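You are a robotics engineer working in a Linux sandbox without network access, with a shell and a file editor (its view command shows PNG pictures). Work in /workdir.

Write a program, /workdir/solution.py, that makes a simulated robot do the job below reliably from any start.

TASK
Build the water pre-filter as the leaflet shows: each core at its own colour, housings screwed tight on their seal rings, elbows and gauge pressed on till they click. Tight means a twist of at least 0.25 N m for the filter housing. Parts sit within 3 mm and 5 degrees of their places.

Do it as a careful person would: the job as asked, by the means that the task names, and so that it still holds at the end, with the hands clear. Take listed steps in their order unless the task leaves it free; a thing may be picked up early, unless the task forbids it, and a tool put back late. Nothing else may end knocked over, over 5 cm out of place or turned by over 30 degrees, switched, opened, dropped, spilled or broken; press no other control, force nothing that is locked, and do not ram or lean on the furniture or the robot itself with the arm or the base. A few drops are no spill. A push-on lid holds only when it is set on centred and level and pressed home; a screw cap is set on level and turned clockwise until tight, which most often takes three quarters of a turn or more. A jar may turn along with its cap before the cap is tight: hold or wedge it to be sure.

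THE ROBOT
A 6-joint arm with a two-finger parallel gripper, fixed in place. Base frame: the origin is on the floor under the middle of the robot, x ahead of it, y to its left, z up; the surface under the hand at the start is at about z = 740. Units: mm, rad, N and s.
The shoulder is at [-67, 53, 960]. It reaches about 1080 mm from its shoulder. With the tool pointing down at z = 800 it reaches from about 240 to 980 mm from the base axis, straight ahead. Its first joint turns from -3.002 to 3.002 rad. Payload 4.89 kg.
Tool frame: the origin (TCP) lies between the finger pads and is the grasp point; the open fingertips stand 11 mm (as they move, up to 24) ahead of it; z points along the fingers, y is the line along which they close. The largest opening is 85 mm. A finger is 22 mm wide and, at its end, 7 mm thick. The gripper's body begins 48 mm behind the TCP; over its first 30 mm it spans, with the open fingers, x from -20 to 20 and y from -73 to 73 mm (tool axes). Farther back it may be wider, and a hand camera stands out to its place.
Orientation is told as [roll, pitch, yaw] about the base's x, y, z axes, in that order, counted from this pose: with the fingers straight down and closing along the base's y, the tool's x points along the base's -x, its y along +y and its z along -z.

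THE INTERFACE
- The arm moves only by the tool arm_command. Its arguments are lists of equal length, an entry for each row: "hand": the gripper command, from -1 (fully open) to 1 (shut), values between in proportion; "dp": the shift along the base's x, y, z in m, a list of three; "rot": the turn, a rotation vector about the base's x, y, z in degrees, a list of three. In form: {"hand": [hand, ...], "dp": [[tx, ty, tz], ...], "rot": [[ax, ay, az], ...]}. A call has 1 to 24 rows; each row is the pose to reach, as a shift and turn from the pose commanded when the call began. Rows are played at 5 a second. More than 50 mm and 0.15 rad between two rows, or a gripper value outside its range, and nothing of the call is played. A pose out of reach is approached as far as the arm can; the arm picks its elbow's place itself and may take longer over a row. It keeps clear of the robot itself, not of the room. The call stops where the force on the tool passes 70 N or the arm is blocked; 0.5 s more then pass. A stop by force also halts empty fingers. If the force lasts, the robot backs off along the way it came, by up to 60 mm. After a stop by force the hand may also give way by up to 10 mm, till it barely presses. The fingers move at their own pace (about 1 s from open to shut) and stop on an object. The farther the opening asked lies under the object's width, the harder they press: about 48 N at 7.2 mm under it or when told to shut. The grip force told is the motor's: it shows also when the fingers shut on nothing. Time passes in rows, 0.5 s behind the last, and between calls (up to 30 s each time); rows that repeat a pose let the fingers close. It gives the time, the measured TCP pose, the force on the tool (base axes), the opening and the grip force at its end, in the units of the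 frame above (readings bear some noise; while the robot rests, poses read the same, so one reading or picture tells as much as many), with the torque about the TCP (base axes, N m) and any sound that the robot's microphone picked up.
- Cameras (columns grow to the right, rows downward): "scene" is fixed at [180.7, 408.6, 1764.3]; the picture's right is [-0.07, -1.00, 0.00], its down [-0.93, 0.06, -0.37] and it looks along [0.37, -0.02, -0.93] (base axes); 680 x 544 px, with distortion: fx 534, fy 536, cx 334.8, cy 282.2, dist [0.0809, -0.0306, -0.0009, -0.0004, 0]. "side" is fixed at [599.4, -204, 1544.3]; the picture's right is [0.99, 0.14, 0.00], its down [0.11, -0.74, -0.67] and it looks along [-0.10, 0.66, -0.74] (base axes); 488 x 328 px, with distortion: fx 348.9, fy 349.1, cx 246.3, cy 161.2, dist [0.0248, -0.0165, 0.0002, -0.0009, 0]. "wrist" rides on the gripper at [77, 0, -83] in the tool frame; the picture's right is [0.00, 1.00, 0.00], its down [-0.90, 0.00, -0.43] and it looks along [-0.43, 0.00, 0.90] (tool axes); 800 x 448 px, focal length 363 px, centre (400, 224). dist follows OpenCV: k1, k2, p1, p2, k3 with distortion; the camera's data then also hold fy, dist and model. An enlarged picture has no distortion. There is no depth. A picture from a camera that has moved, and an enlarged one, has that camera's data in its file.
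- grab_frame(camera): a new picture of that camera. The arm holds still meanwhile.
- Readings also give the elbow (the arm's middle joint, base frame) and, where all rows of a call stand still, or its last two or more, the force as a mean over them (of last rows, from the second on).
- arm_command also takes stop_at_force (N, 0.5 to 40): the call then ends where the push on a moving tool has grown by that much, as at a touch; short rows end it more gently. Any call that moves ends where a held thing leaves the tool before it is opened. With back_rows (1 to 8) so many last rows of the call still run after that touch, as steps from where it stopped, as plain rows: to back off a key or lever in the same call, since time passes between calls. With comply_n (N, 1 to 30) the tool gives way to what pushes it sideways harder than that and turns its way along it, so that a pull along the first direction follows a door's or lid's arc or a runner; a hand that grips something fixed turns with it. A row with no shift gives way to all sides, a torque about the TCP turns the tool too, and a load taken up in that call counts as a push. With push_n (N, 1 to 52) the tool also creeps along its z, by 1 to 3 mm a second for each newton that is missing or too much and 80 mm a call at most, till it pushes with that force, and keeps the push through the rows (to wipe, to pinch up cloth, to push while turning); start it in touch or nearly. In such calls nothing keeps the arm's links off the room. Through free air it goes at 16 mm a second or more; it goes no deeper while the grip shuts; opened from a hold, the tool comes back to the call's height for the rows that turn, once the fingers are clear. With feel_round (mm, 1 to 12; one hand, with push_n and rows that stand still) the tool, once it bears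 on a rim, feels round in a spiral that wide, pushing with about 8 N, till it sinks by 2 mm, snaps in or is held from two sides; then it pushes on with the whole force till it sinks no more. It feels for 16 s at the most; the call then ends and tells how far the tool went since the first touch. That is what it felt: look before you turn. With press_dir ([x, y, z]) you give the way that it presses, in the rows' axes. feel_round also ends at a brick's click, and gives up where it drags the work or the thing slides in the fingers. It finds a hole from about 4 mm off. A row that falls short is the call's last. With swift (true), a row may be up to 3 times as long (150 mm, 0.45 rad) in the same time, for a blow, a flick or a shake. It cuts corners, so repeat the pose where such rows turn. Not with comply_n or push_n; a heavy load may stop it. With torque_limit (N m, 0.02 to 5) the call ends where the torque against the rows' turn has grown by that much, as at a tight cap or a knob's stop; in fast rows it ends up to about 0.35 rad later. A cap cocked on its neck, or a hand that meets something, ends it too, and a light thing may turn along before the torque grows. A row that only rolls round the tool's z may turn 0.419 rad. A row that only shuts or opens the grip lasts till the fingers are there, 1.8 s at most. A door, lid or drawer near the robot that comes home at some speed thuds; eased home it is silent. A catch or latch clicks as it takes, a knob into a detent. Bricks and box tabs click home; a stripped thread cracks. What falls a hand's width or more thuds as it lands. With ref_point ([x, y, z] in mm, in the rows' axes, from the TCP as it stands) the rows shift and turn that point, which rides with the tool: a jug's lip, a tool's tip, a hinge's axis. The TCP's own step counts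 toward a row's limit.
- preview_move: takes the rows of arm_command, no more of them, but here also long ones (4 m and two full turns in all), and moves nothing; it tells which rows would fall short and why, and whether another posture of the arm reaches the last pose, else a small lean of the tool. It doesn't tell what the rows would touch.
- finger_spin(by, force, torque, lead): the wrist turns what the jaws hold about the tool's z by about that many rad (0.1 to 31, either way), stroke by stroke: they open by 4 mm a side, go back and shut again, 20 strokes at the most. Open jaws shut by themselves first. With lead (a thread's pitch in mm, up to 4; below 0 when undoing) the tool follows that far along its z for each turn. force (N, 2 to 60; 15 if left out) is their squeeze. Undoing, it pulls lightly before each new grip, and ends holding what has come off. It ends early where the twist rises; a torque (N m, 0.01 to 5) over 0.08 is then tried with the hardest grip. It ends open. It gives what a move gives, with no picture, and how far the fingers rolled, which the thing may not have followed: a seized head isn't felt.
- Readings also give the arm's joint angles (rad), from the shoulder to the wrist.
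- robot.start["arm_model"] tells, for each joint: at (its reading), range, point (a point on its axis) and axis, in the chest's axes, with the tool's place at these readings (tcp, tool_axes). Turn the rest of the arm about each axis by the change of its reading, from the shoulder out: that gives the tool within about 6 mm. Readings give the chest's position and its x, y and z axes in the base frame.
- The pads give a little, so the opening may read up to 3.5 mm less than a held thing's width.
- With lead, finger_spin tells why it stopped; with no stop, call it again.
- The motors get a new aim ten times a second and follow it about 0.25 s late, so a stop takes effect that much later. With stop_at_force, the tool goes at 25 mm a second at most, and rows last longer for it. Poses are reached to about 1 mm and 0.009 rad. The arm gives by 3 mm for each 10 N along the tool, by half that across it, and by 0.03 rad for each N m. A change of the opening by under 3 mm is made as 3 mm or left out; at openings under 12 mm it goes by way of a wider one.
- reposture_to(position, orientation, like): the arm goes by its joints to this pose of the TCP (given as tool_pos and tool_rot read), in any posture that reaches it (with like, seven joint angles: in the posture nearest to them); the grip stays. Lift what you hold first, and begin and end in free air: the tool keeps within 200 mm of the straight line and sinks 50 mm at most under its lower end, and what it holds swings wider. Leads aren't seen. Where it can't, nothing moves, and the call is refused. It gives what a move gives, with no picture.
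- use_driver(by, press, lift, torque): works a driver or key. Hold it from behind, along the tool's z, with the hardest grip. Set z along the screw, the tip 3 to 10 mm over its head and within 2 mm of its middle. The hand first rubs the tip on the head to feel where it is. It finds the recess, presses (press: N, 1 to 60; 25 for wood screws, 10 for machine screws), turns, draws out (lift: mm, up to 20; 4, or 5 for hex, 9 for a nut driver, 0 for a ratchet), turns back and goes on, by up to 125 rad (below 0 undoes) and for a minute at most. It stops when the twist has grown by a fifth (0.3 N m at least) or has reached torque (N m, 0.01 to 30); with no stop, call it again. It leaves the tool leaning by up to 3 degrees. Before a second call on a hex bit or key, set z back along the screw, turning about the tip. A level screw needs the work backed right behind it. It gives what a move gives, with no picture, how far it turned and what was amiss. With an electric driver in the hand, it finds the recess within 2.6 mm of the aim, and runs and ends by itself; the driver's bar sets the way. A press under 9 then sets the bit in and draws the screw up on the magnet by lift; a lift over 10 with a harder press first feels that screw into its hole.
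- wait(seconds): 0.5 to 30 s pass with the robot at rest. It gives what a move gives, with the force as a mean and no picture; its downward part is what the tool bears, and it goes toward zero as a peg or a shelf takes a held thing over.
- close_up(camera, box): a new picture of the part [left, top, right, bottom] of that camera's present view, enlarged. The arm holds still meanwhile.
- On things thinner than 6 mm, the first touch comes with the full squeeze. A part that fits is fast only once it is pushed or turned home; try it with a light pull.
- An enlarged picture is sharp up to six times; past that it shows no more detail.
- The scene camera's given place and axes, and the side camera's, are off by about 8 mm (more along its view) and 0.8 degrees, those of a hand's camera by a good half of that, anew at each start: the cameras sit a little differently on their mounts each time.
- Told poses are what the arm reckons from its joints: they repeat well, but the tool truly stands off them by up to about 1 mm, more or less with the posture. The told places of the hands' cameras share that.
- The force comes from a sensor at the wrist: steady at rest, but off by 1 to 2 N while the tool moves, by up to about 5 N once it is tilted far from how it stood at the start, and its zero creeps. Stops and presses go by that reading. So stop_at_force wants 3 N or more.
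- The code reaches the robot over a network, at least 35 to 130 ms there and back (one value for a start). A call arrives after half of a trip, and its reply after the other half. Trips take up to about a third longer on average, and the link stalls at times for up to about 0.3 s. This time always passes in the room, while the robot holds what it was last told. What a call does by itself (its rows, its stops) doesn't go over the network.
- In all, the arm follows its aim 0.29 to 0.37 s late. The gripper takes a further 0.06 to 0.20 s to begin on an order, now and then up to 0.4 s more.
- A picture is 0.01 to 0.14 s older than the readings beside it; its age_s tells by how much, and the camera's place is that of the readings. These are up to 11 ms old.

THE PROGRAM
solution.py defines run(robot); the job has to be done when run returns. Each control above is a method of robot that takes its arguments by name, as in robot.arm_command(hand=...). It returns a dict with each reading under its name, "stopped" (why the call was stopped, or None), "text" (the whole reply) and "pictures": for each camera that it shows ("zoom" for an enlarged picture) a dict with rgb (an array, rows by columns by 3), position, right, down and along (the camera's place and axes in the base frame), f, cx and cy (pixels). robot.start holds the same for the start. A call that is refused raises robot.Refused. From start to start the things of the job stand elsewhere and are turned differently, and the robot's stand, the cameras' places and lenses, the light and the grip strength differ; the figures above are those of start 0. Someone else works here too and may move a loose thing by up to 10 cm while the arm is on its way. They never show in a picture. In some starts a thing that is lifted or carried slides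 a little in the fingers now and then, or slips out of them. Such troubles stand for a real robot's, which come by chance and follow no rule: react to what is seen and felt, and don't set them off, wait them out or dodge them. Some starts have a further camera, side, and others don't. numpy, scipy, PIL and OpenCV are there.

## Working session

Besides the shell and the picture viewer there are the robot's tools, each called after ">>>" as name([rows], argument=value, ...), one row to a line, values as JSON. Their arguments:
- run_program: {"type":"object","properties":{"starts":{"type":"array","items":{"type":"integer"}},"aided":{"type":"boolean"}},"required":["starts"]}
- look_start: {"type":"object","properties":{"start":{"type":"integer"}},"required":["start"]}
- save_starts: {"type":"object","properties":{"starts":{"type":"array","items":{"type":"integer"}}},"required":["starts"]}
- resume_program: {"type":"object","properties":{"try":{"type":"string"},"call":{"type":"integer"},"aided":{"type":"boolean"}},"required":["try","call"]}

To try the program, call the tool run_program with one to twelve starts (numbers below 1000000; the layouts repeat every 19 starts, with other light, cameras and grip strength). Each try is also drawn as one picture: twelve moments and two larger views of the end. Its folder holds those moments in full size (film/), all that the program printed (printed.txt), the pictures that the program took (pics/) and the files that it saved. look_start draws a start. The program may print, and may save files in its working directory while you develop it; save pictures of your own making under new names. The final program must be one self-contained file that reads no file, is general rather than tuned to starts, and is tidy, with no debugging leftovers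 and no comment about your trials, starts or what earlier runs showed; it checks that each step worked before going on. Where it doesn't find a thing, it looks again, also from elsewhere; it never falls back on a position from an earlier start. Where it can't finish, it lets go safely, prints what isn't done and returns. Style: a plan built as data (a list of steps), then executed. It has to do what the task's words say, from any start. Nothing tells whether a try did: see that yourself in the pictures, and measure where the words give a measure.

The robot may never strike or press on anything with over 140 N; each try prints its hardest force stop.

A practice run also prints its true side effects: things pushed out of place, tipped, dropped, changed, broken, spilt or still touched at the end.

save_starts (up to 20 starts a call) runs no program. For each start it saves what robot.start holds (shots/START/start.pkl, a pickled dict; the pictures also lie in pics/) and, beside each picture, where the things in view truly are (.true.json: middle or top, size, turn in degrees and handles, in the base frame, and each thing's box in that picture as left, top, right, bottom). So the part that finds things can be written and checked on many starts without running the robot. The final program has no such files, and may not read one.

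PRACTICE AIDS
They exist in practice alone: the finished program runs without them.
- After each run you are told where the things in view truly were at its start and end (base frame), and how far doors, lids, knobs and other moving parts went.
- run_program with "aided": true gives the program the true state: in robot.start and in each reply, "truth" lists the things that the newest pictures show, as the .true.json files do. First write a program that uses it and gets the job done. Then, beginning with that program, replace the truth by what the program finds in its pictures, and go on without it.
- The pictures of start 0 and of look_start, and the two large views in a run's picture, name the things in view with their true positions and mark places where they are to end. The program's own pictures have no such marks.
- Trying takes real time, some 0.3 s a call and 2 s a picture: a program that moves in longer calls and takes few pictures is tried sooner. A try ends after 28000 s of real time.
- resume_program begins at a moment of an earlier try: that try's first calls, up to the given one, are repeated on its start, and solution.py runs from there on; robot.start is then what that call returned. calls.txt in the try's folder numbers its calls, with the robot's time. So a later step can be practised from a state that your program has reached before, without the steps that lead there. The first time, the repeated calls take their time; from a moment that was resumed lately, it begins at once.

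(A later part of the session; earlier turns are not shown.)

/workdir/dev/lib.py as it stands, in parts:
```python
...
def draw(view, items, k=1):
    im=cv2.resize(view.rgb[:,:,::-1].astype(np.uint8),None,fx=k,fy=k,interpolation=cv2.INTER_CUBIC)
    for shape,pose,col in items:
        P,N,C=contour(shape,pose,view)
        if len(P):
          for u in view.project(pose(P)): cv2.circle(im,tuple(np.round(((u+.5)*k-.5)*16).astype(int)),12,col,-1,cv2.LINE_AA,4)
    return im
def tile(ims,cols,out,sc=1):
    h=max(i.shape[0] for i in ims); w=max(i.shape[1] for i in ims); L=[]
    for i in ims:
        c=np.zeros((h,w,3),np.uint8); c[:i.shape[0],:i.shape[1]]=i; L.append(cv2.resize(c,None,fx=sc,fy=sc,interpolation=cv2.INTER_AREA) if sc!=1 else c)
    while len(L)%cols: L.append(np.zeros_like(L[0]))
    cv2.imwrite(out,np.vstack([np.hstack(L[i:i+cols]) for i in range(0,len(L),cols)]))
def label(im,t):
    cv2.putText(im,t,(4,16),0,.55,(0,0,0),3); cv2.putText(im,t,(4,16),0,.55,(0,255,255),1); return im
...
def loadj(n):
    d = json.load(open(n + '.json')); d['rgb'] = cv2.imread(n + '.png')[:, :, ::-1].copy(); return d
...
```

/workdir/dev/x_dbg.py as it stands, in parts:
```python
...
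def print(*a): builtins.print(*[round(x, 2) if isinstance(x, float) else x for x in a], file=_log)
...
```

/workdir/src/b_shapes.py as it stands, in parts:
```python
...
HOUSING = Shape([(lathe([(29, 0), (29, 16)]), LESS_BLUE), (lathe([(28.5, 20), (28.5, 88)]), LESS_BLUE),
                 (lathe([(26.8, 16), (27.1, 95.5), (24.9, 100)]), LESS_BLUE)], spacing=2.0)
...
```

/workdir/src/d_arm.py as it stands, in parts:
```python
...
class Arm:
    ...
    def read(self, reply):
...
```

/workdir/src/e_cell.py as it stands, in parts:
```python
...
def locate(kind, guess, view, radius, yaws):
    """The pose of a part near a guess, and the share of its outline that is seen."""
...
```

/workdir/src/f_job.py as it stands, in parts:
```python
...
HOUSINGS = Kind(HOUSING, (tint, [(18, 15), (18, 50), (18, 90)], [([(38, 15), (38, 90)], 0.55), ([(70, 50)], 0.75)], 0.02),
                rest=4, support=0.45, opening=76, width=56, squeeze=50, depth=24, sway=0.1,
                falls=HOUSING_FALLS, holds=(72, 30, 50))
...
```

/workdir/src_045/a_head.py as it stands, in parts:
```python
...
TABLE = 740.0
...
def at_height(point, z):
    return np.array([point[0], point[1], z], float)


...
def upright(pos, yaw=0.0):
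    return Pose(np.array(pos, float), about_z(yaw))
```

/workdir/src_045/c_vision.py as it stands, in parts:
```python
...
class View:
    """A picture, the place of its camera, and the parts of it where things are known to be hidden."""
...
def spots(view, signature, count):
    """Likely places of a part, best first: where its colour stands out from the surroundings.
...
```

View /workdir/v/a.png

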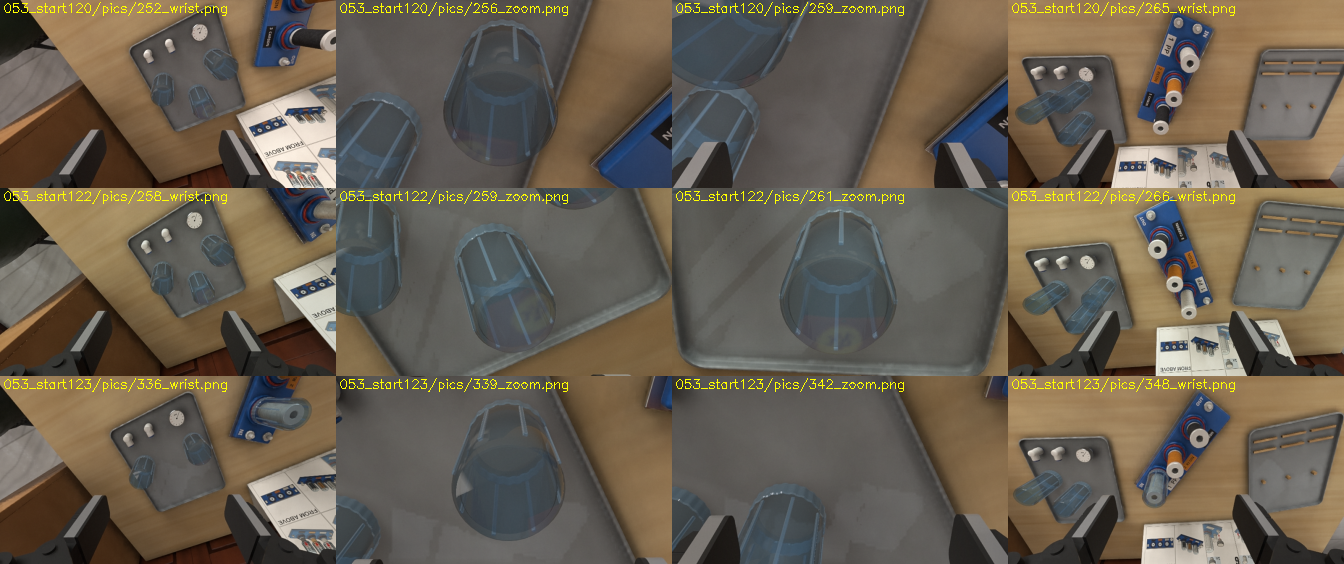

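```bash
cd /workdir && cat dev/lib.py | head -40; sed -n 1,60p src/c_vision.py; sed -n 150,235p src/c_vision.py
```

```text
import glob,pickle,json,sys,time
for _f in sorted(glob.glob('/workdir/src/[a-y]_*.py')):
    exec(compile(open(_f).read(),_f,'exec'))
np.set_printoptions(precision=2, suppress=True, linewidth=170)
def load(n):
    d = pickle.load(open(n + '.pkl', 'rb')); d['rgb'] = cv2.imread(n + '.png')[:, :, ::-1].copy(); return d
def draw(view, items, k=1):
    im=cv2.resize(view.rgb[:,:,::-1].astype(np.uint8),None,fx=k,fy=k,interpolation=cv2.INTER_CUBIC)
    for shape,pose,col in items:
        P,N,C=contour(shape,pose,view)
        if len(P):
          for u in view.project(pose(P)): cv2.circle(im,tuple(np.round(((u+.5)*k-.5)*16).astype(int)),12,col,-1,cv2.LINE_AA,4)
    return im
def tile(ims,cols,out,sc=1):
    h=max(i.shape[0] for i in ims); w=max(i.shape[1] for i in ims); L=[]
    for i in ims:
        c=np.zeros((h,w,3),np.uint8); c[:i.shape[0],:i.shape[1]]=i; L.append(cv2.resize(c,None,fx=sc,fy=sc,interpolation=cv2.INTER_AREA) if sc!=1 else c)
    while len(L)%cols: L.append(np.zeros_like(L[0]))
    cv2.imwrite(out,np.vstack([np.hstack(L[i:i+cols]) for i in range(0,len(L),cols)]))
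def label(im,t):
    cv2.putText(im,t,(4,16),0,.55,(0,0,0),3); cv2.putText(im,t,(4,16),0,.55,(0,255,255),1); return im
def truth(s):
    T={}
    for k in (s%19,s%19+19):
      for c in ('scene','side','wrist'):
        for t in json.load(open(f'/workdir/shots/{k}/pics/000_{c}.true.json'))['things']: T[(t['name'],tuple(t['centre']))]=t
    return list(T.values())
def loadj(n):
    d = json.load(open(n + '.json')); d['rgb'] = cv2.imread(n + '.png')[:, :, ::-1].copy(); return d
def loadv(n):
    v=View.__new__(View); d=pickle.load(open(n+'.vw','rb')); v.__dict__.update(d)
    v.told=Pose(d['told'][0],Rotation.from_quat(d['told'][1]))
    v.rgb=cv2.imread(n+'.png')[:,:,::-1].astype(np.float32); v.smooth=cv2.GaussianBlur(v.rgb,(0,0),.8)
    if 'hiders' in d: v.cover=np.zeros(v.rgb.shape[:2],np.uint8); v=v.behind(d['hiders'])
    if 'cov' in d: v.cover=np.unpackbits(d['cov'])[:v.rgb.shape[0]*v.rgb.shape[1]].reshape(v.rgb.shape[:2])
    return v
def outline(im,view,solids,col=(0,255,0)):
    for P in solids: cv2.polylines(im,[cv2.convexHull(np.clip(view.project(P),-5000,5000).round().astype(np.int32))],True,col,1)
    return im

# ---------------------------------------------------------------------------- vision

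class View:
    """A picture, the place of its camera, and the parts of it where things are known to be hidden."""

    def __init__(self, picture, mount=(0.0,) * 6):
        self.rgb = picture["rgb"].astype(np.float32)
        self.smooth = cv2.GaussianBlur(self.rgb, (0, 0), 0.8)
        axes = np.column_stack([picture["right"], picture["down"], picture["along"]])
        self.told = Pose(np.array(picture["position"], float), Rotation.from_matrix(axes))
        self.focal = np.array([picture["f"], picture.get("fy", picture["f"])])
        self.centre = np.array([picture["cx"], picture["cy"]]) - 0.5
        self.dist = picture.get("dist")
        self.size = np.array(self.rgb.shape[1::-1])
        self.cover = np.zeros(self.rgb.shape[:2], np.uint8)
        self.set_mount(mount)

    def set_mount(self, mount):
        """Corrects the told place of the camera by a shift and a turn in its own axes."""
        camera = self.told * upright((0, 0, 0)).moved(np.array(mount))
        self.origin, self.axes = camera.pos, camera.rot.as_matrix()

    def project(self, points):
        local = (np.asarray(points, float) - self.origin) @ self.axes
        flat = local[..., :2] / np.maximum(local[..., 2:], 5.0)
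        if self.dist is not None:
            r2 = np.minimum((flat ** 2).sum(-1, keepdims=True), 1.5)
            flat = flat * (1 + self.dist[0] * r2 + self.dist[1] * r2 ** 2)
        return flat * self.focal + self.centre

    def scale(self, point):
        """Pixels for each mm at a point."""
        return self.focal[0] / max((point - self.origin) @ self.axes[:, 2], 5.0)

    def inside(self, pixels, margin=0.0):
        return ((pixels >= margin) & (pixels <= self.size - 1 - margin)).all(-1)

    def behind(self, solids):
        """The same view, in which some more solids hide things."""
        view = copy.copy(self)
        view.cover = self.cover.copy()
        for points in solids:
            hull = cv2.convexHull(np.clip(np.round(self.project(points)), -5000, 5000).astype(np.int32))
            cv2.fillConvexPoly(view.cover, hull, 1)
            cv2.polylines(view.cover, [hull], True, 1, 4)
        return view

    def relative_to(self, pose):
        """The same view, for points that are given in the frame of a pose."""
        view = copy.copy(self)
        view.origin, view.axes = pose.inverse()(self.origin), pose.rot.inv().as_matrix() @ self.axes
        return view

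    def sees(self, pixels):
        cells = np.clip(np.round(pixels).astype(int), 0, self.size - 1)
        return self.inside(pixels, 2) & (self.cover[cells[..., 1], cells[..., 0]] == 0)

    def sample(self, pixels, image=None):
        flat = pixels.reshape(-1, pixels.shape[-2], 2).astype(np.float32)
            rise = contrast(view.sample(pixels - across, image), view.sample(pixels + across, image), cues)
            merit = (np.tanh(np.maximum(rise, 0) / 0.25) * view.inside(pixels)).mean(1)
            if merit.max() > best_merit:
                best, best_merit = Pose(trial.pos + shifts[merit.argmax()], trial.rot), merit.max()
    return best


def fit(shape, pose, views, slack, reaches=(2.5, 1.2, 0.7, 0.7), mount=None):
    """Pulls a shape onto the edges in some views; slack is how far its six coordinates may stray.

    Returns the pose and the share of the outline that lies on edges. A mount, if given, is fitted too.
    """
    slack = np.array(slack, float)
    if mount is not None:
        slack = np.append(slack, [10, 10, 10, 1, 1, 1])
    change, support, pivot = np.zeros(len(slack)), 0.0, shape.middle
    first_mount = None if mount is None else mount.copy()

    def misses(scaled):
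        placed = pose.moved(scaled * slack, pivot)
        if mount is not None:
            mount[:] = first_mount + (scaled * slack)[6:]
            for view in views:
                view.set_mount(mount)
        return np.concatenate([((view.project(placed(points)) - edges) * normals).sum(1) / unit
                               for view, points, normals, edges, unit in matches])

    def costs(scaled):
        miss = misses(scaled)
        return np.append(np.sign(miss) * np.sqrt(np.log1p(miss ** 2)) * 0.5, scaled)

    for reach in reaches:
        placed, matches, total = pose.moved(change * slack, pivot), [], 0
        for view in views:
            points, normals, cues = contour(shape, placed, view)
            if len(points) == 0:
                continue
            pixel_reach = max(reach * view.scale(placed(points).mean(0)), 1.5)
            edges, good = find_edges(view, view.project(placed(points)), normals, cues, pixel_reach)
            matches.append((view, points[good], normals[good], edges[good], pixel_reach / 3))
            total += len(points)
        if sum(len(match[1]) for match in matches) < 12:
            return pose, 0.0
        matches = [match for match in matches if len(match[1])]
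        change = least_squares(costs, change, method="lm", xtol=1e-4, ftol=1e-4, max_nfev=150).x
        support = (np.abs(misses(change)) < 2).sum() / max(total, 30)
    return pose.moved(change * slack, pivot), support


def whiteness(rgb):
    return np.log(rgb.min(-1) + 10)


def blueness(rgb):
    return (rgb[..., 2] - rgb[..., 0]) / (rgb[..., 2] + rgb[..., 0] + 20)


def warmth(rgb):
    return (rgb[..., 1] - rgb[..., 2]) / (rgb[..., 1] + rgb[..., 2] + 20)


def redness(rgb):
    """The red of the seal rings, spread a little so that a leaning one still covers a circle."""
    red = (rgb[..., 0] - rgb[..., 1]) / (rgb[..., 0] + rgb[..., 1] + 20) - warmth(rgb)
    return maximum_filter(np.clip(red, 0, 0.3), 3)


def tint(rgb):
    """The blue of clear plastic; the deep blue of the manifold does not count."""
    blue = blueness(rgb)
    return np.where(blue > 0.35, -1, blue)


def find_manifold(views, last=None):
    """The rough pose of the manifold in the view that shows it best, or None. It is turned much like the last."""
    yaws = range(0, 360, 5) if last is None else last.yaw + np.arange(-60, 61, 5)
    merit, pose = max((likeliest_manifold(view, yaws) for view in views), key=lambda found: found[0])
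    return pose if merit > 0.35 else None


def likeliest_manifold(view, yaws):
    """The merit and the pose of the best match for the manifold's blue body and its three labels."""
    step = 4.0
    grid = view.grid(step)
    rgb, valid = view.plan(grid, TABLE + DECK)
    blue = np.clip((blueness(rgb) - 0.18) / 0.12, 0, 1) * valid
```

```bash
cd /workdir && cat > dev/t40.py <<'E'
exec(open('/workdir/dev/lib.py').read())
R='/workdir/runs/053_start122/pics/'
ims=[]
for n in ('252_wrist','255_wrist','258_wrist','266_wrist'):
    v=View(loadj(R+n)); print(n,[s[:2].round() for s in spots(v,HOUSINGS.signature,4)])
for n,xy in (('253_zoom',None),('259_zoom',(820,311)),('261_zoom',(820,311)),('267_zoom',None),('269_zoom',None)):
    v=View(loadj(R+n))
    ray=v.axes@np.append((v.size/2-v.centre)/v.focal,1); c=v.origin+ray*(TABLE+54-v.origin[2])/ray[2]
    out=[]
    for rad in (14,23):
        p,s=locate(HOUSINGS,upright(at_height(c if xy is None else xy,TABLE+4)),v,rad,(0,)); out.append((p.pos.round(1),round(s,2)))
    print(n,c.round(),out)
    ims.append(label(draw(v,[(HOUSING,p,(0,255,0))]),n))
tile(ims[1:],2,'/workdir/v/a.png',0.8)
E
python dev/t40.py; awk '$1>=218 && $1<=240' runs/053_start122/calls.txt | tr '\n' ';'
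```

```text
252_wrist [array([284., 518.]), array([608., 506.]), array([190., 662.]), array([476., 406.])]
255_wrist [array([601., 499.]), array([553., 551.])]
258_wrist [array([815., 306.]), array([825., 214.]), array([715., 314.]), array([1037.,   32.])]
266_wrist [array([501., 359.]), array([517., 367.]), array([593., 523.]), array([827., 313.])]
253_zoom [284. 519. 794.] [(array([278.9, 521.8, 744. ]), np.float64(0.23)), (array([279. , 521.8, 744. ]), np.float64(0.24))]
259_zoom [817. 312. 794.] [(array([818.5, 310.9, 746.6]), np.float64(0.73)), (array([818.5, 310.9, 746.6]), np.float64(0.73))]
261_zoom [824. 316. 794.] [(array([820.2, 311.1, 744. ]), np.float64(0.5)), (array([820.2, 311.1, 744. ]), np.float64(0.5))]
267_zoom [696. 307. 794.] [(array([713.4, 310.2, 745.1]), np.float64(0.7)), (array([713.5, 310.2, 744.9]), np.float64(0.7))]
269_zoom [718. 311. 794.] [(array([712.9, 310.7, 746.5]), np.float64(0.82)), (array([712.9, 310.7, 746.5]), np.float64(0.82))]
218 436.7 s arm_command;219 436.8 s grab_frame;220 442.8 s arm_command;221 442.9 s grab_frame;222 443.6 s close_up;223 447.1 s arm_command;224 447.3 s close_up;225 448.6 s arm_command;226 449.5 s arm_command;227 452.4 s arm_command;228 456.1 s arm_command;229 456.3 s grab_frame;230 457.1 s close_up;231 461.2 s arm_command;232 461.4 s close_up;233 462.9 s arm_command;234 465.4 s arm_command;235 465.6 s close_up;236 467.0 s arm_command;237 469.6 s arm_command;238 471.9 s arm_command;239 474.1 s arm_command;240 476.7 s arm_command;
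```

View /workdir/v/a.png

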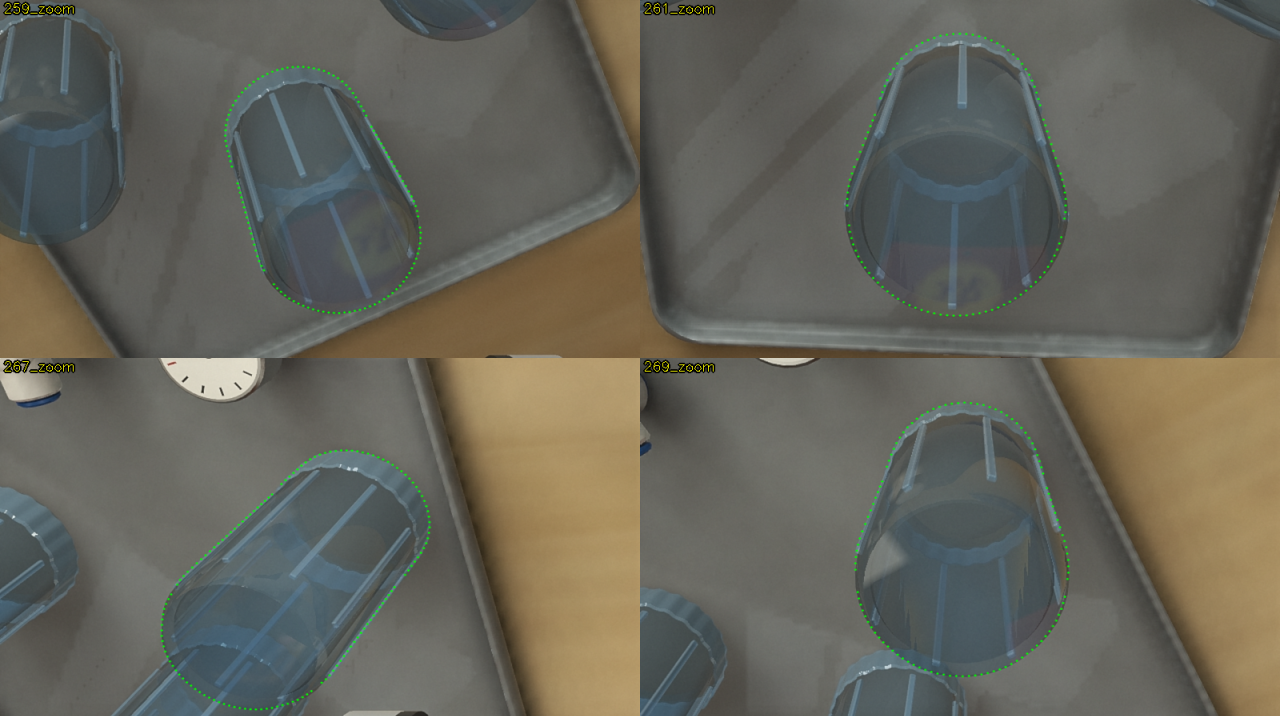

